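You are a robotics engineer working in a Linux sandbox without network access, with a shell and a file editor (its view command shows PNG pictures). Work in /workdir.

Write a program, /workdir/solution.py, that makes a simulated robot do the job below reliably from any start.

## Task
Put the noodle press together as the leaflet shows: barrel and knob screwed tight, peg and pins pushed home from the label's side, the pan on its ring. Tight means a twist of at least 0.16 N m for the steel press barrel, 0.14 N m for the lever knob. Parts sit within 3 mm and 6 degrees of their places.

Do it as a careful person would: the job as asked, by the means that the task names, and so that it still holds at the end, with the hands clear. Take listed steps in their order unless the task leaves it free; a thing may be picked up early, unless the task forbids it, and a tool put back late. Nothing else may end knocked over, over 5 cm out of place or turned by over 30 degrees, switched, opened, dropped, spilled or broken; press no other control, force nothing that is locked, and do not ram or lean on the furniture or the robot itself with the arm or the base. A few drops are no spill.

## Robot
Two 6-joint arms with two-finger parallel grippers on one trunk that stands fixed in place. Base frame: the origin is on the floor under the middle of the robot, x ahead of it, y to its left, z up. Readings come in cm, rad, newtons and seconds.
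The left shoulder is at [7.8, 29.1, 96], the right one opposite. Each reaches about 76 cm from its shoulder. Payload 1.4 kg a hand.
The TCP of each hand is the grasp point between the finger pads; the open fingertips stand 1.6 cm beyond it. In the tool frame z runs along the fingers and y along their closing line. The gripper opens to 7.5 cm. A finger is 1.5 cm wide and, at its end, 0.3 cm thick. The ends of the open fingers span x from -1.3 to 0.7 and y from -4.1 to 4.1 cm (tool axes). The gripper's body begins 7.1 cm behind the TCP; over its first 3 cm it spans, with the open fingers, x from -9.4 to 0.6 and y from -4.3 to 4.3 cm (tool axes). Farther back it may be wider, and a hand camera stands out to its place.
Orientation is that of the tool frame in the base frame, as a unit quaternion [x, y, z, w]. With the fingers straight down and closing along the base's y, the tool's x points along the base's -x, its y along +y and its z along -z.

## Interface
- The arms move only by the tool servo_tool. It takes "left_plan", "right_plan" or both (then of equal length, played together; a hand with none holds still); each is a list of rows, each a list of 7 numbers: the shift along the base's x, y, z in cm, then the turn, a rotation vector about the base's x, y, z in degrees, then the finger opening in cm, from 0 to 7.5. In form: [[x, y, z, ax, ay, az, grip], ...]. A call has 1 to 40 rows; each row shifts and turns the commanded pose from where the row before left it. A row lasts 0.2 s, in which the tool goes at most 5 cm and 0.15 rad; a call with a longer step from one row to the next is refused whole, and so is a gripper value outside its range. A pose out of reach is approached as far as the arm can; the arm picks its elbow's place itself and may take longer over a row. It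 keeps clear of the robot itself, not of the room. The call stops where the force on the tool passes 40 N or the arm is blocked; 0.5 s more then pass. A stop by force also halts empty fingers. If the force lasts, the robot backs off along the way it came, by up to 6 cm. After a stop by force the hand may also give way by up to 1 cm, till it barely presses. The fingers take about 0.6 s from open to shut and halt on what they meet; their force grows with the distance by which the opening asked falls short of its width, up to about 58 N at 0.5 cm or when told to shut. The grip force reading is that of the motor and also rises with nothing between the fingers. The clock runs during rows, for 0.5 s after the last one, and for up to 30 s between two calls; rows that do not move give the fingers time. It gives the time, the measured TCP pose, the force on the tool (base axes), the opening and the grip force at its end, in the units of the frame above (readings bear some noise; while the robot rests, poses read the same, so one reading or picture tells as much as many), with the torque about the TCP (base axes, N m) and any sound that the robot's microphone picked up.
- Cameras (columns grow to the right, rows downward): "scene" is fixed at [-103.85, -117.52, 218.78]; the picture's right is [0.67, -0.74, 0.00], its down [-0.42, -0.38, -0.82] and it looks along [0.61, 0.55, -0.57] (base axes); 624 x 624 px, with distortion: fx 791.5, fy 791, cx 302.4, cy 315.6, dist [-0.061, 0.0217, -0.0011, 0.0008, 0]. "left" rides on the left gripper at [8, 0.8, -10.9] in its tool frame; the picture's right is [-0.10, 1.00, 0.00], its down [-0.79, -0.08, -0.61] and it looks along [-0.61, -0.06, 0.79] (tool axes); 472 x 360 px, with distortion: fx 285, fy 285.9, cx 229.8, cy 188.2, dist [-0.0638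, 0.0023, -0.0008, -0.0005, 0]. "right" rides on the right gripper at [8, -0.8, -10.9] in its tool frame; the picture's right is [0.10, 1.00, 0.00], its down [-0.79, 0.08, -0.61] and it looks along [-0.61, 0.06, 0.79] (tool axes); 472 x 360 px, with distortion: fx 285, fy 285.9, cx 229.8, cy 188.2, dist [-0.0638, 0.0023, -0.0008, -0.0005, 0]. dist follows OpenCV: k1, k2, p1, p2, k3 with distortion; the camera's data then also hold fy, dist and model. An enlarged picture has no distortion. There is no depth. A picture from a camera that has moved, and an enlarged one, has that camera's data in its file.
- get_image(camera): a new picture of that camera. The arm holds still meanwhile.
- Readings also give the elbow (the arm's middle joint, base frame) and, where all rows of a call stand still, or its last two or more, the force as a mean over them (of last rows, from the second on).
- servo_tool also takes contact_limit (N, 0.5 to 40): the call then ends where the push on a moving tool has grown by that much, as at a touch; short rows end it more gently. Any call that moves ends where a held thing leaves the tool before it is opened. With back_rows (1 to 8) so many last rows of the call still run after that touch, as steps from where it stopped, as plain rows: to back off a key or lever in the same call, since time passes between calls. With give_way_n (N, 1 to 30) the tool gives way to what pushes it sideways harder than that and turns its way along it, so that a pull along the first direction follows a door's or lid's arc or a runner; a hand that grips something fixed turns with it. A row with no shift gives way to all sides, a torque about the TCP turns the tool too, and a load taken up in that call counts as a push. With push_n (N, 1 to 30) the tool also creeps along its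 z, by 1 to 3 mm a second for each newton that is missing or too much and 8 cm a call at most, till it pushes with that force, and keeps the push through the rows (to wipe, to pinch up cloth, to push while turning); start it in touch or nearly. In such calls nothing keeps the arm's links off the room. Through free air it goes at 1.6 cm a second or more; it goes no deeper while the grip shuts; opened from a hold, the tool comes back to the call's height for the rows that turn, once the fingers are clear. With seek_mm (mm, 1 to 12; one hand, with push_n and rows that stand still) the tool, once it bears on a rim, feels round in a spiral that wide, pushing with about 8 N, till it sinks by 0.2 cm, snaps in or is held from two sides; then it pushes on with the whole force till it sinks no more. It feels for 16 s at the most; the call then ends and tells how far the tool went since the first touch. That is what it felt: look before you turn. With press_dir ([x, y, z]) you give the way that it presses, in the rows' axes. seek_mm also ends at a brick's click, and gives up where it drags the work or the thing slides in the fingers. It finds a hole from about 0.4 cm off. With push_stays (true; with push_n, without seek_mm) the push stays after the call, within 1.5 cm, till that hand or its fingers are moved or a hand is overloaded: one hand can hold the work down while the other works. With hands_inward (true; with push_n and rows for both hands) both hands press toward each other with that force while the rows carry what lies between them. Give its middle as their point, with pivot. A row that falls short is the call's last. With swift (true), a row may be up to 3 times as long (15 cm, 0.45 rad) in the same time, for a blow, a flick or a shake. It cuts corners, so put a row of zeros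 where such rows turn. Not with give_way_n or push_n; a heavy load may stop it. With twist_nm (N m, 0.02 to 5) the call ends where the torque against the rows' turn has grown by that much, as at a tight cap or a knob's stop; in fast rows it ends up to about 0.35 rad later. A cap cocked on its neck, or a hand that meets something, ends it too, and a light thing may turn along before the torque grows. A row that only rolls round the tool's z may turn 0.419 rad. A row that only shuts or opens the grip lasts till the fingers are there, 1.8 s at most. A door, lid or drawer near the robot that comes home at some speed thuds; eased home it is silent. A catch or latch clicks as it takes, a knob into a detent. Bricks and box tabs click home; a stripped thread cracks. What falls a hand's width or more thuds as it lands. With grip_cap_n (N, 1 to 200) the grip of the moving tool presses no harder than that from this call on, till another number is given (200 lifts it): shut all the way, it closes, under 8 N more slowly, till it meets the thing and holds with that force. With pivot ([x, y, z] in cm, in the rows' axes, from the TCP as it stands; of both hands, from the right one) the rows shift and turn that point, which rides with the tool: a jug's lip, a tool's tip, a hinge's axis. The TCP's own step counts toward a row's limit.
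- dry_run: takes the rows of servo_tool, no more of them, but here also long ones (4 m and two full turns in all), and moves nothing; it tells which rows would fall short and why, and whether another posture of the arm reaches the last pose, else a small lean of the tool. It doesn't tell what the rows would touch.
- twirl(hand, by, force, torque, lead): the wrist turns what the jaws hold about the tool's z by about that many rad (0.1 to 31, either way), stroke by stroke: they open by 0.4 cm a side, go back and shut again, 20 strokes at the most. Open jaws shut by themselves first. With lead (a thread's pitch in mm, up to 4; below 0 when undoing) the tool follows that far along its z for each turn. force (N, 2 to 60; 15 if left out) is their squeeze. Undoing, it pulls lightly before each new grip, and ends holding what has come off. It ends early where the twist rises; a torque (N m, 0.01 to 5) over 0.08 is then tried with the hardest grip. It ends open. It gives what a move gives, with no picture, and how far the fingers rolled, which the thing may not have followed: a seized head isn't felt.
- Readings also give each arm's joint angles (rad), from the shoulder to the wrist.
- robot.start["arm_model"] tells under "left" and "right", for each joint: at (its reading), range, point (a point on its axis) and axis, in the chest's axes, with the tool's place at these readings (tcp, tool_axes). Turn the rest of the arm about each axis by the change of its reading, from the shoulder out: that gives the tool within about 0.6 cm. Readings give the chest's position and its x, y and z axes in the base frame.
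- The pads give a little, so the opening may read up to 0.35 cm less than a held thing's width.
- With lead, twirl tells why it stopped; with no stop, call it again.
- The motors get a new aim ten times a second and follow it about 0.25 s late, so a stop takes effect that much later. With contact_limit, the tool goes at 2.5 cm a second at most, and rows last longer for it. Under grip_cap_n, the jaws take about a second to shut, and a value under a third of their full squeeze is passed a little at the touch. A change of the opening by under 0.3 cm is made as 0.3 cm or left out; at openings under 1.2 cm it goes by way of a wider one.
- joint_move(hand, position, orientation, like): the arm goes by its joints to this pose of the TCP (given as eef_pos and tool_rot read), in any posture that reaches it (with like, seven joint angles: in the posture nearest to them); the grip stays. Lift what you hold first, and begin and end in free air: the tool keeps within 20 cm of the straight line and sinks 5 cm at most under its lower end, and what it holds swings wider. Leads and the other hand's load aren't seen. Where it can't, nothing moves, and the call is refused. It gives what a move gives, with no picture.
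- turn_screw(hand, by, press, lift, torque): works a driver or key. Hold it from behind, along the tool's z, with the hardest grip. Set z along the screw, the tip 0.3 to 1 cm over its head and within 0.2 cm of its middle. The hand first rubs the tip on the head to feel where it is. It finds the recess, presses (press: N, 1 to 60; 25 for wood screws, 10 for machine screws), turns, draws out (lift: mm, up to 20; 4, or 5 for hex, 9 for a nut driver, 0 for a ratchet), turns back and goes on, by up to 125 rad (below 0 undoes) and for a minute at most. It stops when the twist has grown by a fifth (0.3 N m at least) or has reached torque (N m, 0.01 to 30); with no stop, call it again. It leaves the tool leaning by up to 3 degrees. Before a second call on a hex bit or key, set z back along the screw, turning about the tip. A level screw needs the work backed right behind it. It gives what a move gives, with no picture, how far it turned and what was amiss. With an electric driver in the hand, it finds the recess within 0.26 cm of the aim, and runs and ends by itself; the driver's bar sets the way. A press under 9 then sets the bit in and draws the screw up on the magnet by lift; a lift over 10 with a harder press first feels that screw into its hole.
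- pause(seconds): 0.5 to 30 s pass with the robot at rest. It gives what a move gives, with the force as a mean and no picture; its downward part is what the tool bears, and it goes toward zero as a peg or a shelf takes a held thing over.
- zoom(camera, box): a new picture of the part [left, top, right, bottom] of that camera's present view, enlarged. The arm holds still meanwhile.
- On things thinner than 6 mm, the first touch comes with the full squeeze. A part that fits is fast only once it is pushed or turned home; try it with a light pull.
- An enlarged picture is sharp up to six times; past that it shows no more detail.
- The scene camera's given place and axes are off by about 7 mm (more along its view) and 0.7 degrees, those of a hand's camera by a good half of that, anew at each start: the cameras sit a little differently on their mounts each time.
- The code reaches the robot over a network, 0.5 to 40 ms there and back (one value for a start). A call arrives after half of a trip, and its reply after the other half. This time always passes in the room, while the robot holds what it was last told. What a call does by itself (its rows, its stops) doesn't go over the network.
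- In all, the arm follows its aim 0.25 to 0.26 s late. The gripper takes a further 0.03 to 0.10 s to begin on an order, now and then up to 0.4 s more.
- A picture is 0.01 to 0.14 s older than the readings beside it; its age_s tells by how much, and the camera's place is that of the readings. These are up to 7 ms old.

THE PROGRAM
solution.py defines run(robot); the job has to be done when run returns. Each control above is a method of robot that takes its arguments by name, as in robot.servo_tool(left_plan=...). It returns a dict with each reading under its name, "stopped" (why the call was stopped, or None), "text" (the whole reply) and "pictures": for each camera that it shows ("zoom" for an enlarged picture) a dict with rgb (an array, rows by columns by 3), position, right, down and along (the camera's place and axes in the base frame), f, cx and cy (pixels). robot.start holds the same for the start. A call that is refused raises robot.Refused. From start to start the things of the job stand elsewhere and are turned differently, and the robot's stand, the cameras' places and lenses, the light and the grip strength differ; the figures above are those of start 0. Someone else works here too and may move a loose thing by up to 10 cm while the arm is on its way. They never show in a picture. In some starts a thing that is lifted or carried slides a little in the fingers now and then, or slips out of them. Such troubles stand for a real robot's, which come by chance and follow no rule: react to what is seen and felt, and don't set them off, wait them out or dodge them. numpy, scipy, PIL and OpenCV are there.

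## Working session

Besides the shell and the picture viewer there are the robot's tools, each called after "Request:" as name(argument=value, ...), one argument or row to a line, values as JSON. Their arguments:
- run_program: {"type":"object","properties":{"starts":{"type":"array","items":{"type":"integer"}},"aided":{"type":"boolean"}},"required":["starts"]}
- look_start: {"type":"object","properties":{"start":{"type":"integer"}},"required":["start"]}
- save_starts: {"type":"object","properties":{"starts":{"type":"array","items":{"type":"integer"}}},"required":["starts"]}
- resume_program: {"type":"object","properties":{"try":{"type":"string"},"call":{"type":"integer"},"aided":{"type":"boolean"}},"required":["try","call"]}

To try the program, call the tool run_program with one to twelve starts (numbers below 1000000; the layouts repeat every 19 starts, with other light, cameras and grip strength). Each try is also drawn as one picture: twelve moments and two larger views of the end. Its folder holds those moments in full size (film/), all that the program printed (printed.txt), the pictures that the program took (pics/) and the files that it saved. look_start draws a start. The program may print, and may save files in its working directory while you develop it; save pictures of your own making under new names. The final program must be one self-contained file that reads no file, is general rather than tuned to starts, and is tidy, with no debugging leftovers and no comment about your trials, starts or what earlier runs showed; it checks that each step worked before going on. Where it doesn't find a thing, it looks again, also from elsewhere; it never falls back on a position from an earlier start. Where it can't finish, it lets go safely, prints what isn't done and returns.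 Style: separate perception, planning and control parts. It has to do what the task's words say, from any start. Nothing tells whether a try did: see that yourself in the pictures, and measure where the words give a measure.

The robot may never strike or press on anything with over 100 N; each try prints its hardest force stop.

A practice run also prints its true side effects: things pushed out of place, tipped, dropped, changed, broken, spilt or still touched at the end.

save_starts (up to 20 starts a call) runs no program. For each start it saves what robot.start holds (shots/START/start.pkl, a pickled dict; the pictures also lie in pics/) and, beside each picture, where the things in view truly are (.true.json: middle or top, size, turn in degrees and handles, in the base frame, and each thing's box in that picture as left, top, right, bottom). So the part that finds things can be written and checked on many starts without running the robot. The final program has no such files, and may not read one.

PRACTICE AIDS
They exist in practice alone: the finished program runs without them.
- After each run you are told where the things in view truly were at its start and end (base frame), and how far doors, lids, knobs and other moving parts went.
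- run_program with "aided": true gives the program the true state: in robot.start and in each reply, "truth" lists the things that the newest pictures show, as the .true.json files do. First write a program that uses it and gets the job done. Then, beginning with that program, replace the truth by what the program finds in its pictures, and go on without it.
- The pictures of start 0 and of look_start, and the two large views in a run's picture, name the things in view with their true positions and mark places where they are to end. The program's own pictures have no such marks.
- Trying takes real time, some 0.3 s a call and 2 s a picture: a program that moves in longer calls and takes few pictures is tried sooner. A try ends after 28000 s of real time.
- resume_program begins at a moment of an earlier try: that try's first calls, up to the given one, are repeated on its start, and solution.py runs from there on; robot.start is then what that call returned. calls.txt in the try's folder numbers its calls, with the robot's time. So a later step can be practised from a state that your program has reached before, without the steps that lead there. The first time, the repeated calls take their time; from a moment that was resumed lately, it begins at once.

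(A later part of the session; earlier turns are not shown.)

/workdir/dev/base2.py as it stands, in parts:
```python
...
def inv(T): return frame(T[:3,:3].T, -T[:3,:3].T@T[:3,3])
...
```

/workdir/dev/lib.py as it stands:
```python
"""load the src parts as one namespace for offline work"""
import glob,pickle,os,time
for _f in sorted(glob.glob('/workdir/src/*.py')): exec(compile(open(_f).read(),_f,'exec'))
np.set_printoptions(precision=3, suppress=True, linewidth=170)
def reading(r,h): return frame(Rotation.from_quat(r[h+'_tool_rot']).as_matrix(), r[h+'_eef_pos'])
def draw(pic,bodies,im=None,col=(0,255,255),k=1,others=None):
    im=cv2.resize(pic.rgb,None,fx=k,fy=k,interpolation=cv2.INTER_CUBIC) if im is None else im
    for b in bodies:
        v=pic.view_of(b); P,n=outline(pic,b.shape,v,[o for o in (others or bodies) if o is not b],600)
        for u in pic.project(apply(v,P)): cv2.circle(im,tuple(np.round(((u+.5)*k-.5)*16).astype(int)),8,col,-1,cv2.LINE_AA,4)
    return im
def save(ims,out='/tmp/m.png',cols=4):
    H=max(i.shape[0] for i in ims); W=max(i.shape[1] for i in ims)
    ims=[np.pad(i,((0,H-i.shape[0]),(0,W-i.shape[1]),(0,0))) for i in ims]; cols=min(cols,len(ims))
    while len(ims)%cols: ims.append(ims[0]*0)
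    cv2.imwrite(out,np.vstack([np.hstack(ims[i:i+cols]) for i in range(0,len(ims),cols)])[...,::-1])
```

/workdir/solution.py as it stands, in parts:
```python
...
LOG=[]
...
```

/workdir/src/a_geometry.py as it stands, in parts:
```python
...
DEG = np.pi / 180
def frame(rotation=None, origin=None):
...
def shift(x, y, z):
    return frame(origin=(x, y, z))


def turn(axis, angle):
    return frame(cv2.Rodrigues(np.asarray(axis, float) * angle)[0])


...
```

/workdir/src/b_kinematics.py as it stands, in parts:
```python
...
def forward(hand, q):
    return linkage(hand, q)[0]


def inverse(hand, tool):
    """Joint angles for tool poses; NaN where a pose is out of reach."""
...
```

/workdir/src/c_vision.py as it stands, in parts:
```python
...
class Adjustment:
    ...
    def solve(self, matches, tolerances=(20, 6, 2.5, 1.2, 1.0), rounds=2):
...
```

View /tmp/m.png

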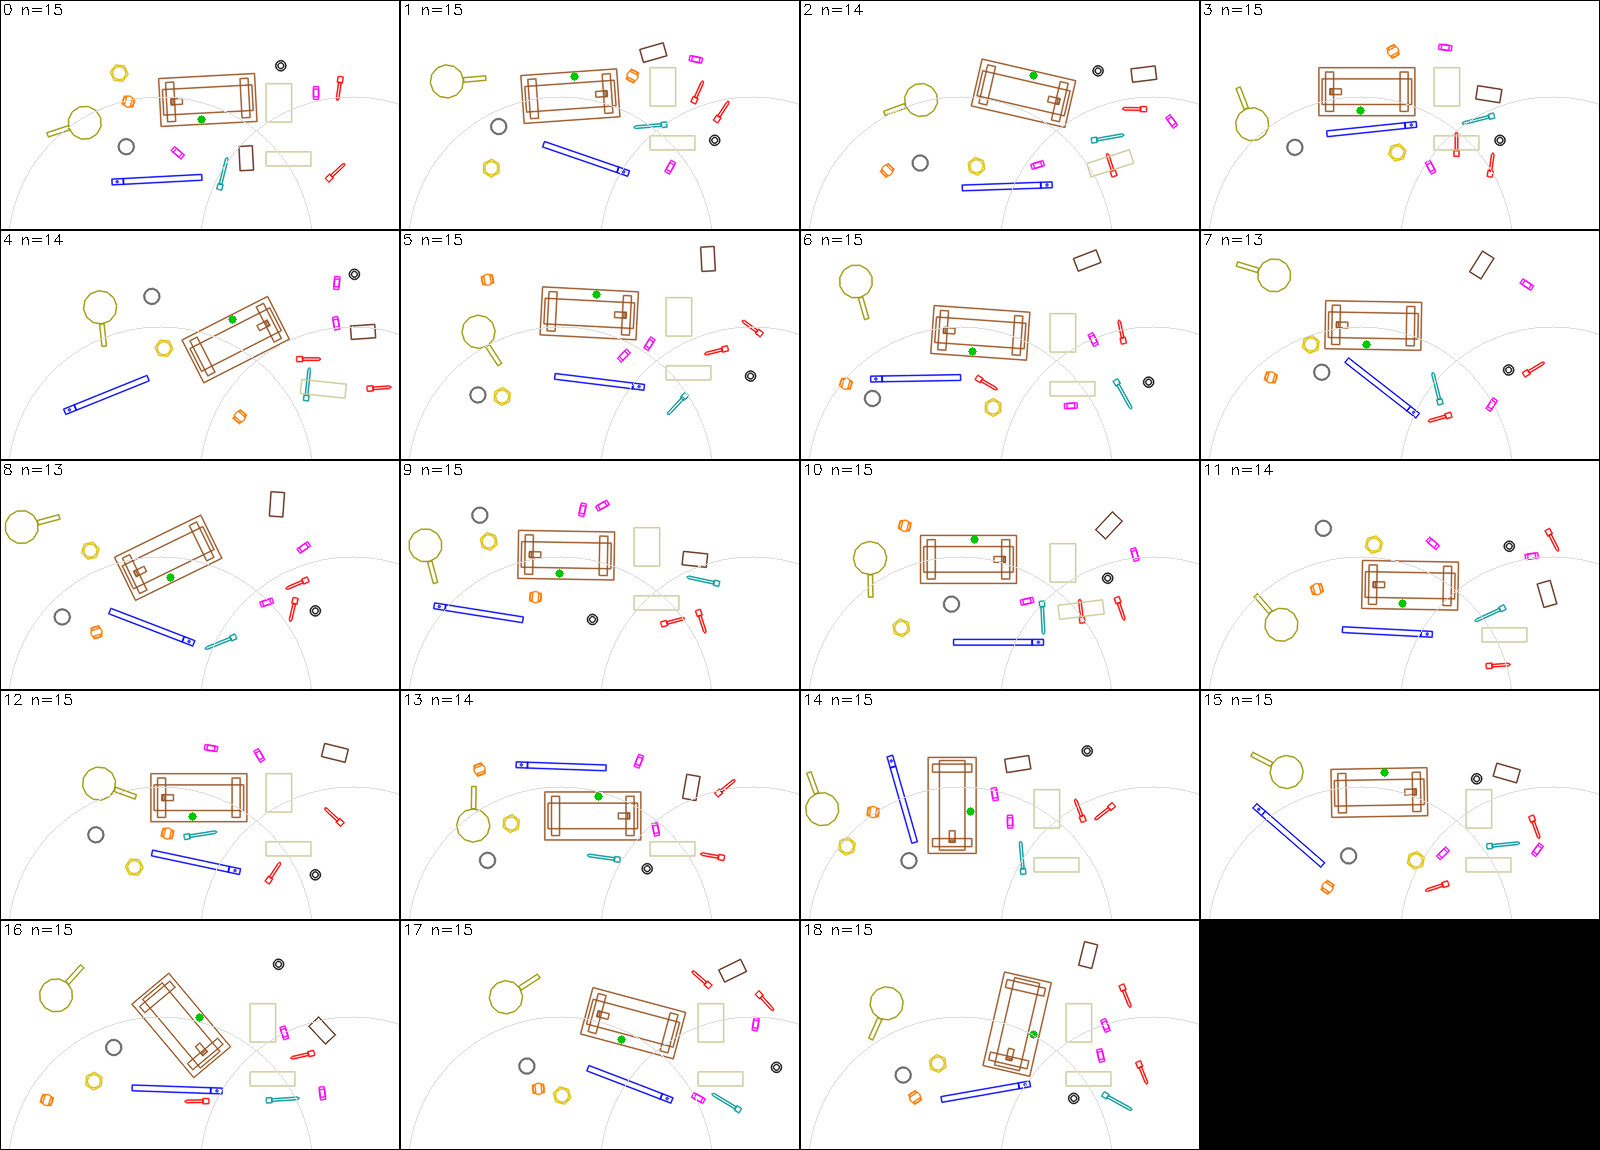

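```bash
cd /workdir && cat > /tmp/k1.py <<'E'
exec(open('/workdir/dev/lib.py').read())
def jac(h,q):
    T=forward(h,q); J=np.zeros((6,6))
    for j in range(6):
        d=np.zeros(6); d[j]=1e-5; U=forward(h,q+d); J[:3,j]=(U[:3,3]-T[:3,3])/1e-5/100; J[3:,j]=Rotation.from_matrix(U[:3,:3]@T[:3,:3].T).as_rotvec()/1e-5
    return J
for s in (17,2,12):
    st,out=pickle.load(open(f'runs/010_start{s}/cal.pkl','rb'))
    if s==17: print({k:v for k,v in out[3][2].items() if k!='truth'})
    for H in HANDS:
        D=[];Tq=[];E=[]
        for h,cmd,r,p in out:
            if h!=H: continue
            q=inverse(h,reading(r,h)); E.append(q-np.delete(r[h+'_joint angles'],2)); D.append(inverse(h,cmd)-q); Tq.append(jac(h,q).T@np.r_[r[h+'_contact_force'],r[h+'_torque']])
        D=np.array(D);Tq=np.array(Tq)
        print(s,H,'k',np.array([np.polyfit(D[:,j],Tq[:,j],1)[0] for j in range(6)]).round(1),'corr',np.array([np.corrcoef(D[:,j],Tq[:,j])[0,1] for j in range(6)]).round(2),'qerr',np.std(E,0).round(4),np.mean(E,0).round(4))
E
python3 /tmp/k1.py
```

```text
{'stopped': None, 'text': "time: 25.3\nleft_eef_pos: [41.55, -0.12, 101.57]\nleft_tool_rot: [-0.422, 0.875, -0.174, 0.159]\nleft_contact_force: [-0.4, -0.9, -2.6]\nleft_mean force: [-0.2, -0.36, -2.92]\nleft_torque: [0.11, 0.03, 0.01]\nleft_grip_width: 7.5\nleft_finger_force: 0.1\nleft_joint angles: [0.653, 0.339, 0.0, 1.368, 0.974, 1.695, 1.524]\nleft_elbow: [14.58, 23.5, 120.88]\nright_eef_pos: [13.1, -54.55, 99.76]\nright_tool_rot: [0.609, 0.793, 0.001, -0.006]\nright_contact_force: [1.6, -5.2, 1.9]\nright_mean force: [1.77, -4.53, 2.08]\nright_torque: [0.01, -0.01, -0.05]\nright_grip_width: 7.5\nright_finger_force: 0.0\nright_joint angles: [-1.288, 0.115, 0.0, 1.635, 1.401, 1.576, 0.021]\nright_elbow: [7.41, -34.82, 122.19]\nleft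 joints allow a turn about the tool's z of: [3.665, -0.349]\nchest position: [0.0, -0.0, 96.02]\nchest axes: [[1.0, 0.0, 0.0], [0.0, 1.0, 0.0], [0.0, 0.0, 1.0]]", 'time': 25.3, 'left_eef_pos': [41.55, -0.12, 101.57], 'left_tool_rot': [-0.422, 0.875, -0.174, 0.159], 'left_contact_force': [-0.4, -0.9, -2.6], 'left_mean force': [-0.2, -0.36, -2.92], 'left_torque': [0.11, 0.03, 0.01], 'left_grip_width': 7.5, 'left_finger_force': 0.1, 'left_joint angles': [0.653, 0.339, 0.0, 1.368, 0.974, 1.695, 1.524], 'left_elbow': [14.58, 23.5, 120.88], 'right_eef_pos': [13.1, -54.55, 99.76], 'right_tool_rot': [0.609, 0.793, 0.001, -0.006], 'right_contact_force': [1.6, -5.2, 1.9], 'right_mean force': [1.77, -4.53, 2.08], 'right_torque': [0.01, -0.01, -0.05], 'right_grip_width': 7.5, 'right_finger_force': 0.0, 'right_joint angles': [-1.288, 0.115, 0.0, 1.635, 1.401, 1.576, 0.021], 'right_elbow': [7.41, -34.82, 122.19], "left joints allow a turn about the tool's z of": [3.665, -0.349], 'chest position': [0.0, -0.0, 96.02], 'chest axes': [[1.0, 0.0, 0.0], [0.0, 1.0, 0.0], [0.0, 0.0, 1.0]]}
17 left k [-28.1  16.1 -87.   50.8  -0.5  -5. ] corr [-0.24  0.45 -0.87  0.58 -0.06 -0.33] qerr [0.001 0.001 0.002 0.001 0.001 0.001] [-0.  0. -0.  0.  0. -0.]
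17 right k [ -66.    10.6 -102.7   55.6    2.4   -4.5] corr [-0.46  0.21 -0.9   0.68  0.22 -0.35] qerr [0.001 0.001 0.001 0.002 0.001 0.001] [ 0.  0. -0.  0.  0. -0.]
2 left k [-41.5  21.4 -82.1  49.7   1.5  -3.3] corr [-0.34  0.6  -0.96  0.62  0.13 -0.18] qerr [0.001 0.001 0.001 0.001 0.001 0.001] [-0.    -0.     0.    -0.    -0.001 -0.   ]
2 right k [ -72.8   20.6 -100.7   35.4    7.2    0.1] corr [-0.56  0.48 -0.92  0.41  0.41  0.01] qerr [0.001 0.001 0.001 0.002 0.001 0.001] [ 0.    -0.     0.    -0.001  0.     0.   ]
12 left k [-47.6  12.2 -85.5  32.5  -1.   -5. ] corr [-0.44  0.34 -0.92  0.52 -0.09 -0.36] qerr [0.001 0.001 0.001 0.002 0.001 0.001] [-0.  0.  0. -0. -0. -0.]
12 right k [-84.6  21.5 -89.9  47.4  11.2  -1.7] corr [-0.62  0.43 -0.91  0.67  0.55 -0.09] qerr [0.001 0.001 0.002 0.002 0.001 0.001] [-0. -0. -0.  0. -0. -0.]
```

```bash
cd /workdir && cat > /tmp/k2.py <<'E'
exec(open('/tmp/k1.py').read().split('for s in')[0])
for s in (17,2,12):
    st,out=pickle.load(open(f'runs/010_start{s}/cal.pkl','rb'))
    for name,fn in [('lin',lambda J:np.linalg.pinv(J[:3].T)),('full',lambda J:np.linalg.inv(J.T)[:3]),('lin3',lambda J:np.c_[np.linalg.inv(J[:3,:3].T),np.zeros((3,3))])]+[(f'damp{l}',lambda J,l=l:np.linalg.solve(J@J.T+l*l*np.eye(6),J)[:3]) for l in (.02,.05,.1)]:
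        A=[];b=[]
        for h,cmd,r,p in out:
            q=np.delete(r[h+'_joint angles'],2); A.append(fn(jac(h,q))*(inverse(h,cmd)-q)); b.append(r[h+'_mean force'])
        A=np.vstack(A);b=np.concatenate(b); k=np.linalg.lstsq(A,b,rcond=None)[0]; print(s,name,k.round(1),(A@k-b).std().round(2),b.std().round(2))
    for name,fn in [('ang',lambda J:np.linalg.pinv(J[3:].T)),('full',lambda J:np.linalg.inv(J.T)[3:]),('ang3',lambda J:np.c_[np.zeros((3,3)),np.linalg.inv(J[3:,3:].T)])]:
        A=[];b=[]
        for h,cmd,r,p in out:
            q=np.delete(r[h+'_joint angles'],2); A.append(fn(jac(h,q))*(inverse(h,cmd)-q)); b.append(r[h+'_torque'])
        A=np.vstack(A);b=np.concatenate(b); k=np.linalg.lstsq(A,b,rcond=None)[0]; print(s,'T',name,k.round(1),(A@k-b).std().round(3),b.std().round(3))
E
python3 /tmp/k2.py
```

```text
17 lin [   3.8  -28.1 -156.3  -33.8   44.6  -35.7] 1.93 3.48
17 full [-30.6 -38.1 -33.2   3.1  -3.3  -2.9] 1.19 3.48
17 lin3 [-29.3 -16.4 -54.7   0.    0.    0. ] 2.24 3.48
17 damp0.02 [-30.4 -39.  -34.4   2.8  -3.8  -2.9] 1.18 3.48
17 damp0.05 [-29.9 -43.2 -40.8   1.4  -5.9  -2.6] 1.17 3.48
17 damp0.1 [-30.2 -53.2 -60.8  -3.2  -9.7  -1.8] 1.27 3.48
17 T ang [ 5.  -2.4  2.5 -8.4 -4.3 -6.2] 0.031 0.072
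17 T full [ 0.7 -0.9 -0.2 -1.7 -4.3 -3.1] 0.037 0.072
17 T ang3 [ 0.  -0.   0.  -3.3 -4.6 -3.2] 0.037 0.072
2 lin [ -53.5  -20.9 -138.1  -20.4   -9.2  -21.2] 1.81 3.73
2 full [-33.1 -35.7 -25.4   0.4   1.4  -2.9] 1.02 3.73
2 lin3 [-43.8  -6.7 -57.    0.    0.    0. ] 2.08 3.73
2 damp0.02 [-33.5 -36.4 -26.7   0.2   1.2  -2.8] 1.01 3.73
2 damp0.05 [-35.6 -39.7 -33.3  -0.6   0.4  -2.9] 1.02 3.73
2 damp0.1 [-42.7 -47.  -54.9  -3.1  -0.8  -4.2] 1.17 3.73
2 T ang [  1.4  -0.7  -0.7 -10.7  -4.1  -4.2] 0.029 0.061
2 T full [ 1.  -0.3  0.1 -1.8 -3.9 -2.1] 0.031 0.061
2 T ang3 [ 0.   0.   0.  -2.9 -4.3 -2.3] 0.031 0.061
12 lin [ -17.9  -30.1 -139.   -22.8   30.   -55.2] 1.77 3.5
12 full [-23.2 -37.9 -26.9  -1.9  -6.9  -1. ] 1.04 3.5
12 lin3 [-37.1 -14.8 -51.5   0.    0.    0. ] 2.11 3.5
12 damp0.02 [-23.6 -38.6 -28.3  -1.8  -7.   -1.2] 1.03 3.5
12 damp0.05 [-25.6 -41.8 -35.2  -1.9  -7.4  -1.8] 1.02 3.5
12 damp0.1 [-33.2 -50.2 -56.2  -3.8  -6.4  -3.5] 1.11 3.5
12 T ang [  4.    0.4  -0.1 -12.4  -4.3  -5.2] 0.034 0.071
12 T full [ 5.5  0.1  0.2 -2.3 -4.6 -2.7] 0.039 0.071
12 T ang3 [ 0.   0.   0.  -3.3 -4.6 -2.8] 0.039 0.071
```

```bash
cd /workdir && cat > dev/exp_k.py <<'E'
import pickle
np.set_printoptions(precision=3, suppress=True, linewidth=170)
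def jac(h,q):
    T=forward(h,q); J=np.zeros((6,6))
    for j in range(6):
        d=np.zeros(6); d[j]=1e-5; U=forward(h,q+d); J[:3,j]=(U[:3,3]-T[:3,3])/1e-5/100; J[3:,j]=Rotation.from_matrix(U[:3,:3]@T[:3,:3].T).as_rotvec()/1e-5
    return J
def run(robot):
    h='right'; LOG=[]; S=dict(r=robot.start,tag='')
    rd=lambda:np.delete(np.array(S['r'][h+'_joint angles']),2)
    S['aim']=rd()
    def go(q,g=0,rest=2,dq=.07):
        n=int(np.abs(q-S['aim']).max()/dq)+1; P=forward(h,np.linspace(S['aim'],q,n+1))
        rows=[[*map(float,b[:3,3]-a[:3,3]),*map(float,Rotation.from_matrix(b[:3,:3]@a[:3,:3].T).as_rotvec()/DEG),g] for a,b in zip(P,P[1:])]+[[0,0,0,0,0,0,g]]*rest
        S['r']=r=robot.servo_tool(**{h+'_plan':rows}); S['aim']=q.copy()
        LOG.append((S['tag'],q.copy(),rd(),np.r_[r.get(h+'_mean force',r[h+'_contact_force']),r[h+'_torque']],r['stopped'],r[h+'_eef_pos']))
        if r['stopped']: print(S['tag'],r['stopped'])
    DOWN=frame(np.diag([-1.,1,-1]))
    # hysteresis loops, joint by joint
    q0=inverse(h,shift(42,-38,84)@DOWN@turn(Y,-.3)); go(q0)
    for j in range(6):
        S['tag']=f'h{j}'
        for d in list(np.arange(1,11)*.004)+list(.04-np.arange(1,21)*.004)+[0]:
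            go(q0+d*np.eye(6)[j],rest=0)
    S['tag']='creep'
    for i in range(3): go(q0,rest=10)
    for k,T in enumerate([DOWN,DOWN@turn(Y,-.6),turn(X,.55)@DOWN]):
        S['tag']='move'; go(inverse(h,shift(42,-40,80)@T)); go(inverse(h,shift(42,-40,76.5)@T))
        S['tag']=f'p{k}'
        for z in (75.5,74.5,73.5,72.5,71.5): go(inverse(h,shift(42,-40,z)@T))
        go(S['aim'],rest=5); qc=S['aim'].copy()
        for j,a in enumerate([.03,.025,.025,.06,.06,.12]):
            S['tag']=f'c{k}{j}'
            for d in (a,-a,0): go(qc+d*np.eye(6)[j])
        S['tag']='up'; go(inverse(h,shift(42,-40,82)@T))
    pickle.dump(LOG,open('k.pkl','wb'))
E
cat src/a_geometry.py src/b_kinematics.py dev/exp_k.py > solution.py
```

```text
(no output)
```

Request:
run_program(
  starts=[0],
)

```text
start 0: the program ran to its end; ended at 253 s after 271 calls; force stops 1, the hardest at 57 N; side effects: none; picture: runs/011_start0/film.png
truly, at the start (base frame, cm): noodle press stand middle [52.9, 15.2, 83.9], turned -87.0 degrees; brass noodle die middle [61.3, 42.9, 75.2], turned -36.0 degrees; forked plunger middle [52.4, 40.0, 79.0], turned 163.0 degrees; press upright middle [55.1, -18.6, 82.5], turned 0.0 degrees; press upright middle [36.4, 24.6, 82.5], turned -130.0 degrees; head block middle [34.7, 3.2, 74.9], turned -87.0 degrees; press lever middle [28.0, 31.1, 75.3], turned 93.0 degrees; long wooden peg middle [29.9, 10.4, 74.6], turned -104.0 degrees; red-headed steel pin middle [30.4, -24.8, 74.6], turned -137.0 degrees; red-headed steel pin middle [56.5, -25.8, 74.6], turned 82.0 degrees; small noodle pan middle [44.7, 57.0, 76.0], turned -162.0 degrees; steel press barrel middle [38.3, 40.7, 76.5], turned 119.0 degrees; lever knob middle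 [63.6, -7.6, 75.7], turned -87.0 degrees; pin rest middle [34.5, -10.0, 75.0], turned -90.0 degrees; slotted block middle [52.0, -7.0, 75.3], turned -90.0 degrees
truly, at the end (base frame, cm): noodle press stand middle [52.9, 15.2, 83.9], turned -87.0 degrees; brass noodle die middle [61.3, 42.9, 75.2], turned -36.0 degrees; forked plunger middle [52.4, 40.0, 79.0], turned 163.0 degrees; press upright middle [55.1, -18.6, 82.5], turned 0.0 degrees; press upright middle [36.4, 24.6, 82.5], turned -130.0 degrees; head block middle [34.7, 3.2, 74.9], turned -87.0 degrees; press lever middle [28.0, 31.1, 75.3], turned 93.0 degrees; long wooden peg middle [29.9, 10.4, 74.6], turned -104.0 degrees; red-headed steel pin middle [30.4, -24.8, 74.6], turned -137.0 degrees; red-headed steel pin middle [56.5, -25.8, 74.6], turned 82.0 degrees; small noodle pan middle [44.7, 57.0, 76.0], turned -162.0 degrees; steel press barrel middle [38.3, 40.7, 76.5], turned 119.0 degrees; lever knob middle [63.6, -7.6, 75.7], turned -87.0 degrees; pin rest middle [34.5, -10.0, 75.0], turned -90.0 degrees; slotted block middle [52.0, -7.0, 75.3], turned -90.0 degrees
p1 stopped in row 3 (right hand): the force on the tool passed its limit at 57 N (the readings are from after the stop); the commanded pose is now the measured one
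```

```bash
cd /workdir && cat > /tmp/k3.py <<'E'
exec(open('/tmp/k1.py').read().split('for s in')[0])
L=pickle.load(open('runs/011_start0/k.pkl','rb')); h='right'
q0=L[0][1]
for j in range(6):
    R=[l for l in L if l[0]==f'h{j}']; print(j,' '.join('%d'%round(1000*(l[2][j]-q0[j])) for l in R))
print([ (1000*(l[1]-l[2])).round() for l in L if l[0]=='creep'])
for l in L:
    if l[0][0]=='p' or l[0][:2]=='c0': print(l[0],(1000*(l[1]-l[2])).round(),l[3].round(2),(jac(h,l[2]).T@l[3]).round(2),l[5])
E
python3 /tmp/k3.py
```

```text
0 1 5 8 10 14 19 22 28 31 35 33 33 29 28 28 22 19 12 12 7 5 0 -2 -11 -14 -18 -20 -28 -28 -32 -6
1 -12 -12 -12 0 0 0 7 11 16 20 20 20 20 20 20 18 18 18 18 18 18 16 13 11 7 2 -5 -8 -10 -17 -15
2 -3 -3 -3 8 9 9 13 23 25 27 29 29 29 29 29 29 25 16 16 15 6 6 -3 -3 -3 -12 -15 -20 -20 -29 -15
3 5 5 7 7 7 7 12 14 25 25 25 26 28 26 26 26 26 26 26 25 11 9 4 0 -2 -3 -5 -19 -19 -23 -14
4 6 6 8 8 10 10 15 17 20 22 22 24 22 22 20 20 19 19 19 19 10 10 1 -1 -1 -8 -9 -18 -20 -20 -14
5 -2 2 5 7 12 16 18 26 26 33 35 33 35 33 33 33 26 26 19 9 7 7 0 -2 -10 -12 -19 -23 -23 -30 -16
[array([ 0., 10.,  3.,  5.,  8.,  3.]), array([ 0., 10.,  3.,  5.,  8.,  3.]), array([ 0., 10.,  3.,  5.,  8.,  3.])]Traceback (most recent call last):
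  File "/tmp/k3.py", line 8, in <module>
    if l[0][0]=='p' or l[0][:2]=='c0': print(l[0],(1000*(l[1]-l[2])).round(),l[3].round(2),(jac(h,l[2]).T@l[3]).round(2),l[5])
       ~~~~^^^
IndexError: string index out of range
```

```bash
cd /workdir && cat > /tmp/k3.py <<'E'
exec(open('/tmp/k1.py').read().split('for s in')[0])
L=pickle.load(open('runs/011_start0/k.pkl','rb')); h='right'
q0=L[0][1]
for j in (1,3):
    for l in [l for l in L if l[0]==f'h{j}'][:24]: print(j,round(1000*(l[1][j]-q0[j])),(1000*(l[2]-q0)).round(),l[5],(forward(h,l[2])[:3,3]-l[5]).round(2))
for l in L:
    if l[0][:1]=='p' or l[0][:2]=='c0': print(l[0],(1000*(l[1]-l[2])).round(),l[3].round(2),(jac(h,l[2]).T@l[3]).round(2),l[5])
E
python3 /tmp/k3.py
```

```text
1 4 [ -2. -12.  -6.  11.   6.  -3.] [42.08, -38.23, 84.52] [-0.03  0.03  0.01]
1 8 [ -2. -12.  -6.  11.   6.  -3.] [42.08, -38.25, 84.52] [-0.03  0.05  0.01]
1 12 [ -2. -12.  -3.   7.   6.  -3.] [42.0, -38.22, 84.42] [0.04 0.03 0.05]
1 16 [-2.  0. -1.  5.  6. -3.] [41.89, -38.19, 83.99] [-0.02  0.03  0.01]
1 20 [-2.  0. -1.  5.  6. -3.] [41.89, -38.18, 83.98] [-0.02  0.02  0.02]
1 24 [-2.  0. -1.  4.  6. -3.] [41.91, -38.2, 83.97] [-0.01  0.04  0.04]
1 28 [-2.  7. -1.  2.  6. -3.] [41.84, -38.18, 83.76] [0.02 0.03 0.01]
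1 32 [-2. 11. -1.  2.  6. -3.] [41.81, -38.19, 83.61] [0.   0.05 0.02]
1 36 [-2. 16. -1.  2.  6. -3.] [41.75, -38.17, 83.44] [0.   0.04 0.01]
1 40 [-2. 20. -1.  2.  6. -3.] [41.7, -38.15, 83.32] [ 0.    0.03 -0.  ]
1 36 [-2. 20. -1.  2.  6. -3.] [41.7, -38.15, 83.33] [ 0.    0.03 -0.01]
1 32 [-2. 20. -1.  2.  6. -3.] [41.7, -38.17, 83.35] [ 0.    0.05 -0.03]
1 28 [-2. 20. -1.  2.  8. -3.] [41.71, -38.15, 83.36] [-0.01 -0.   -0.04]
1 24 [-2. 20. -1.  2.  8. -3.] [41.71, -38.15, 83.36] [-0.01 -0.   -0.04]
1 20 [-2. 20. -1.  4.  6. -3.] [41.71, -38.16, 83.37] [-0.05  0.05 -0.06]
1 16 [-2. 18. -1.  4.  6. -3.] [41.72, -38.17, 83.39] [-0.04  0.06 -0.01]
1 12 [-2. 18. -1.  4.  6. -3.] [41.72, -38.17, 83.4] [-0.04  0.06 -0.02]
1 8 [-2. 18. -1.  4.  6. -3.] [41.72, -38.16, 83.39] [-0.04  0.05 -0.01]
1 4 [-2. 18. -3.  4.  6. -3.] [41.73, -38.15, 83.43] [ 0.02  0.02 -0.  ]
1 0 [-4. 18. -3.  4.  6. -3.] [41.72, -38.2, 83.43] [ 0.02 -0.   -0.  ]
1 -4 [-2. 18. -3.  5.  6. -3.] [41.73, -38.15, 83.44] [-0.    0.03 -0.01]
1 -8 [-2. 16. -3.  5.  8. -3.] [41.74, -38.14, 83.46] [ 0.01 -0.02  0.04]
1 -12 [-2. 13. -3.  5.  6. -3.] [41.79, -38.17, 83.61] [ 0.    0.03 -0.01]
1 -16 [-2. 11. -3.  5.  6. -3.] [41.8, -38.2, 83.65] [0.01 0.06 0.02]
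3 4 [ -2. -10.  -6.   5.   6.  -3.] [42.21, -38.29, 84.53] [-0.04  0.07 -0.05]
3 8 [ -2. -10.  -3.   5.   6.  -3.] [42.08, -38.23, 84.43] [-0.02  0.03 -0.03]
3 12 [ -2. -10.  -3.   7.   6.  -3.] [41.99, -38.21, 84.37] [0.02 0.02 0.03]
3 16 [ -2. -10.  -3.   7.   6.  -3.] [41.97, -38.21, 84.37] [0.04 0.02 0.03]
3 20 [ -2. -10.  -3.   7.   6.  -3.] [41.97, -38.23, 84.37] [0.04 0.04 0.03]
3 24 [ -2. -10.  -3.   7.   6.  -3.] [41.97, -38.21, 84.37] [0.04 0.02 0.03]
3 28 [ -2. -10.  -3.  12.   6.  -3.] [41.9, -38.19, 84.39] [-0.01  0.03 -0.01]
3 32 [ -4. -10.  -3.  14.   6.  -3.] [41.85, -38.21, 84.39] [-0.02 -0.01 -0.01]
3 36 [ -2. -10.  -3.  25.   8.  -3.] [41.55, -38.11, 84.32] [ 0.03 -0.01  0.03]
3 40 [ -0. -10.  -3.  25.   8.  -3.] [41.55, -38.09, 84.32] [0.05 0.04 0.03]
3 36 [ -2. -10.  -3.  25.   8.  -3.] [41.55, -38.1, 84.32] [ 0.03 -0.02  0.03]
3 32 [ -2. -10.  -3.  26.   8.  -3.] [41.51, -38.12, 84.3] [0.05 0.   0.04]
3 28 [ -2. -10.  -3.  28.   6.  -3.] [41.5, -38.11, 84.32] [0.02 0.04 0.02]
3 24 [ -2. -10.  -3.  26.   6.  -3.] [41.5, -38.13, 84.31] [0.06 0.04 0.03]
3 20 [ -2. -10.  -3.  26.   8.  -3.] [41.51, -38.09, 84.32] [ 0.05 -0.03  0.02]
3 16 [ -2. -10.  -3.  26.   8.  -3.] [41.51, -38.1, 84.32] [ 0.05 -0.02  0.02]
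3 12 [ -2. -10.  -3.  26.   6.  -3.] [41.51, -38.11, 84.32] [0.05 0.02 0.02]
3 8 [ -2. -10.  -3.  26.   6.  -3.] [41.55, -38.11, 84.34] [0.01 0.02 0.  ]
3 4 [ -2. -10.  -3.  26.   6.  -3.] [41.56, -38.1, 84.33] [0.   0.01 0.01]
3 0 [ -2. -10.  -3.  25.   6.  -3.] [41.55, -38.11, 84.32] [0.04 0.02 0.03]
3 -4 [ -2. -10.  -3.  11.   6.  -3.] [41.93, -38.16, 84.38] [-0.01 -0.01  0.  ]
3 -8 [ -2. -10.  -3.   9.   6.  -3.] [41.97, -38.17, 84.38] [-0.   -0.01  0.01]
3 -12 [ -2. -10.  -3.   4.   6.  -3.] [42.06, -38.22, 84.41] [ 0.02  0.02 -0.01]
3 -16 [ -2. -10.  -3.   0.   6.  -3.] [42.16, -38.22, 84.39] [ 0.02 -0.01  0.03]
p0 [ -7.  20.  12. -14.  12.  -7.] [ 0.67  0.62  2.2   0.07  0.05 -0.02] [ 0.27 -0.82 -0.51  0.03 -0.16  0.05] [42.64, -39.65, 76.47]
p0 [ -7.  24.  10. -18.  12.  -7.] [ 0.44  0.06  3.26  0.1   0.05 -0.03] [ 0.03 -1.18 -0.63  0.1  -0.08  0.04] [42.57, -39.66, 75.56]
p0 [ -7.  46.  13. -41.  12.  -7.] [0.59 0.41 6.68 0.08 0.02 0.  ] [ 0.21 -2.45 -1.26  0.18 -0.11  0.02] [42.57, -39.64, 75.47]
p0 [ -7.  67.  14. -66.  12.  -7.] [-0.82  0.64 11.93  0.07  0.04  0.01] [ 0.16 -4.02 -1.56  0.75 -0.03  0.02] [42.59, -39.66, 75.4]
p0 [ -6.  91.  14. -87.  12.  -6.] [-2.26  1.16 17.01  0.12  0.08  0.03] [ 0.24 -5.48 -1.77  1.36 -0.06  0.03] [42.58, -39.68, 75.27]
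p0 [ -6.  91.  14. -87.  12.  -6.] [-2.82  1.51 17.45  0.09  0.12 -0.02] [ 0.26 -5.48 -1.57  1.56 -0.05  0.09] [42.58, -39.68, 75.27]
c00 [  7.  89.  12. -87.  -3.  -7.] [-3.47  0.47 17.47  0.08  0.06 -0.07] [-0.22 -5.44 -1.45  1.61  0.18  0.09] [42.63, -39.37, 75.26]
c00 [-27.  87.  19. -94.  23.  -6.] [-4.2   4.35 18.47 -0.05 -0.02  0.06] [ 1.23 -5.58 -1.09  1.94 -0.37  0.14] [42.57, -39.84, 75.26]
c00 [ -4.  87.  19. -94.  23.  -7.] [-3.97  1.75 18.35  0.07 -0.06  0.03] [ 0.29 -5.72 -1.42  1.72 -0.09  0.06] [42.6, -39.62, 75.27]
c01 [  -6.  104.   30. -103.   16.  -11.] [-3.89  1.47 21.76  0.06 -0.05  0.  ] [ 0.16 -6.97 -2.01  1.86  0.01  0.08] [42.61, -39.63, 75.17]
c01 [ -4.  61.  25. -99.  18.  -9.] [ 2.01  0.43 16.23  0.02  0.11 -0.03] [ 0.32 -6.1  -3.3   0.32 -0.02  0.06] [42.63, -39.7, 75.37]
c01 [ -2.  84.  25. -99.  18.  -9.] [-0.96  1.07 17.17  0.05 -0.03 -0.02] [ 0.28 -5.93 -2.39  0.96 -0.07  0.08] [42.59, -39.72, 75.27]
c02 [ -4.  86.  48. -96.  16.  -9.] [ 3.33  0.1  19.56  0.11  0.08 -0.03] [ 0.33 -7.58 -4.38  0.11 -0.09  0.05] [42.58, -39.7, 75.24]
c02 [  -4.   80.    8. -108.   16.   -9.] [-4.87  2.17 16.31  0.05 -0.04 -0.02] [ 0.3  -4.79 -0.68  1.92 -0.09  0.12] [42.61, -39.67, 75.31]
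c02 [  -4.   79.   33. -108.   16.   -9.] [-1.01  1.39 16.15  0.07  0.07  0.  ] [ 0.41 -5.43 -2.06  1.08 -0.11  0.07] [42.61, -39.7, 75.28]
c03 [ -4.  79.  33. -50.  16.  -9.] [-0.17  0.97 16.88  0.08  0.06 -0.05] [ 0.29 -5.88 -2.53  0.89 -0.09  0.11] [42.56, -39.66, 75.27]
c03 [  -4.   79.   33. -166.   16.   -9.] [-2.09  1.1  17.76  0.1   0.09 -0.03] [ 0.17 -5.79 -1.93  1.4  -0.04  0.09] [42.67, -39.66, 75.26]
c03 [  -4.   79.   33. -108.   16.   -9.] [-0.03  1.06 18.64  0.05  0.12 -0.01] [ 0.37 -6.49 -2.82  0.98 -0.05  0.07] [42.62, -39.67, 75.27]
c04 [  -9.   79.   33. -106.   60.   -9.] [ 1.78  2.15 16.95  0.15  0.09  0.06] [ 1.02 -6.22 -3.14  0.53 -0.37  0.03] [42.6, -39.76, 75.26]
c04 [  -9.   79.   33. -108.  -48.   -9.] [ 1.11  0.08 18.45 -0.11  0.08  0.02] [ 0.16 -6.78 -3.38  0.57  0.22 -0.01] [42.64, -39.59, 75.28]
c04 [  -7.   79.   33. -108.    7.   -9.] [-0.17  0.91 18.21 -0.01  0.04  0.01] [ 0.33 -6.41 -2.81  0.89  0.04  0.03] [42.6, -39.69, 75.29]
c05 [  -9.   79.   33. -106.   -9.   13.] [ 0.57 -0.24 17.11  0.1   0.13  0.09] [ 0.06 -6.1  -2.89  0.73  0.08 -0.11] [42.62, -39.52, 75.27]
c05 [ -11.   79.   33. -112.   18.  -35.] [-0.23  2.34 17.57 -0.02 -0.02 -0.08] [ 0.75 -6.17 -2.62  0.89 -0.16  0.2 ] [42.61, -39.84, 75.26]
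c05 [ -11.   79.   33. -108.    4.    7.] [-1.12  1.07 17.55  0.14  0.09  0.09] [ 0.37 -5.9  -2.25  1.17 -0.07 -0.04] [42.6, -39.7, 75.26]
p1 [ -5.  34.  12. -39. -14.  -6.] [-1.43  0.53  8.77  0.03  0.24 -0.05] [-0.   -2.59 -1.21 -0.27 -0.07  0.07] [42.39, -40.12, 76.66]
p1 [ -0.  67.  14. -71.  -3.  -6.] [-6.44  1.68 18.67  0.04  0.41 -0.04] [-0.08 -4.97 -1.21  0.07 -0.17  0.12] [42.37, -40.15, 76.5]
p1 [   2.  100.   14. -106.    5.   -6.] [-11.71   2.5   30.49   0.08   0.59  -0.02] [-0.29 -7.95 -1.53  0.29 -0.29  0.18] [42.4, -40.08, 76.4]
p1 [   6.  139.   14. -140.   12.   -9.] [-14.82   2.84  36.22   0.09   0.4   -0.01] [-0.48 -9.63 -1.81  0.2  -0.4   0.2 ] [42.49, -40.11, 76.44]
p1 [   6.  184.   11. -182.   14.  -11.] [-6.2   0.9  14.42  0.07  0.28  0.02] [-0.28 -3.67 -0.52  0.25 -0.13  0.07] [42.49, -40.12, 76.58]
p1 [   6.  184.   11. -182.   14.  -11.] [-6.17  0.49 15.42  0.11  0.27  0.05] [-0.39 -4.06 -0.83  0.12 -0.13  0.05] [42.49, -40.12, 76.58]
p2 [  -4.   88.   35. -103.  -12.  -17.] [ 0.39  0.08  2.26  0.    0.1  -0.01] [ 0.06 -0.76 -0.33  0.23 -0.13  0.11] [42.44, -40.21, 79.97]
p2 [  -2.   91.   29. -103.  -12.  -15.] [ 0.87  0.27  2.13 -0.04  0.12 -0.03] [ 0.16 -0.78 -0.42  0.14 -0.15  0.14] [42.44, -40.24, 79.0]
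p2 [  -2.   91.   28. -101.  -12.  -15.] [-0.11  0.19  1.72 -0.03  0.1   0.02] [ 0.08 -0.5  -0.1   0.27 -0.04  0.08] [42.52, -40.3, 77.93]
p2 [ -2.  93.  22. -95. -12. -15.] [ 0.38  0.22  2.32 -0.04  0.11 -0.02] [ 0.1  -0.79 -0.31  0.24 -0.12  0.13] [42.52, -40.31, 76.88]
p2 [ -0.  91.  16. -98. -12. -15.] [-1.21  0.63  2.02 -0.08  0.13 -0.03] [ 0.07 -0.35  0.29  0.57  0.01  0.16] [42.37, -40.28, 75.75]
p2 [ -0.  91.  16. -98. -12. -15.] [-1.14  0.8   2.03 -0.04  0.09 -0.06] [ 0.11 -0.38  0.27  0.55 -0.08  0.17] [42.37, -40.28, 75.75]
```

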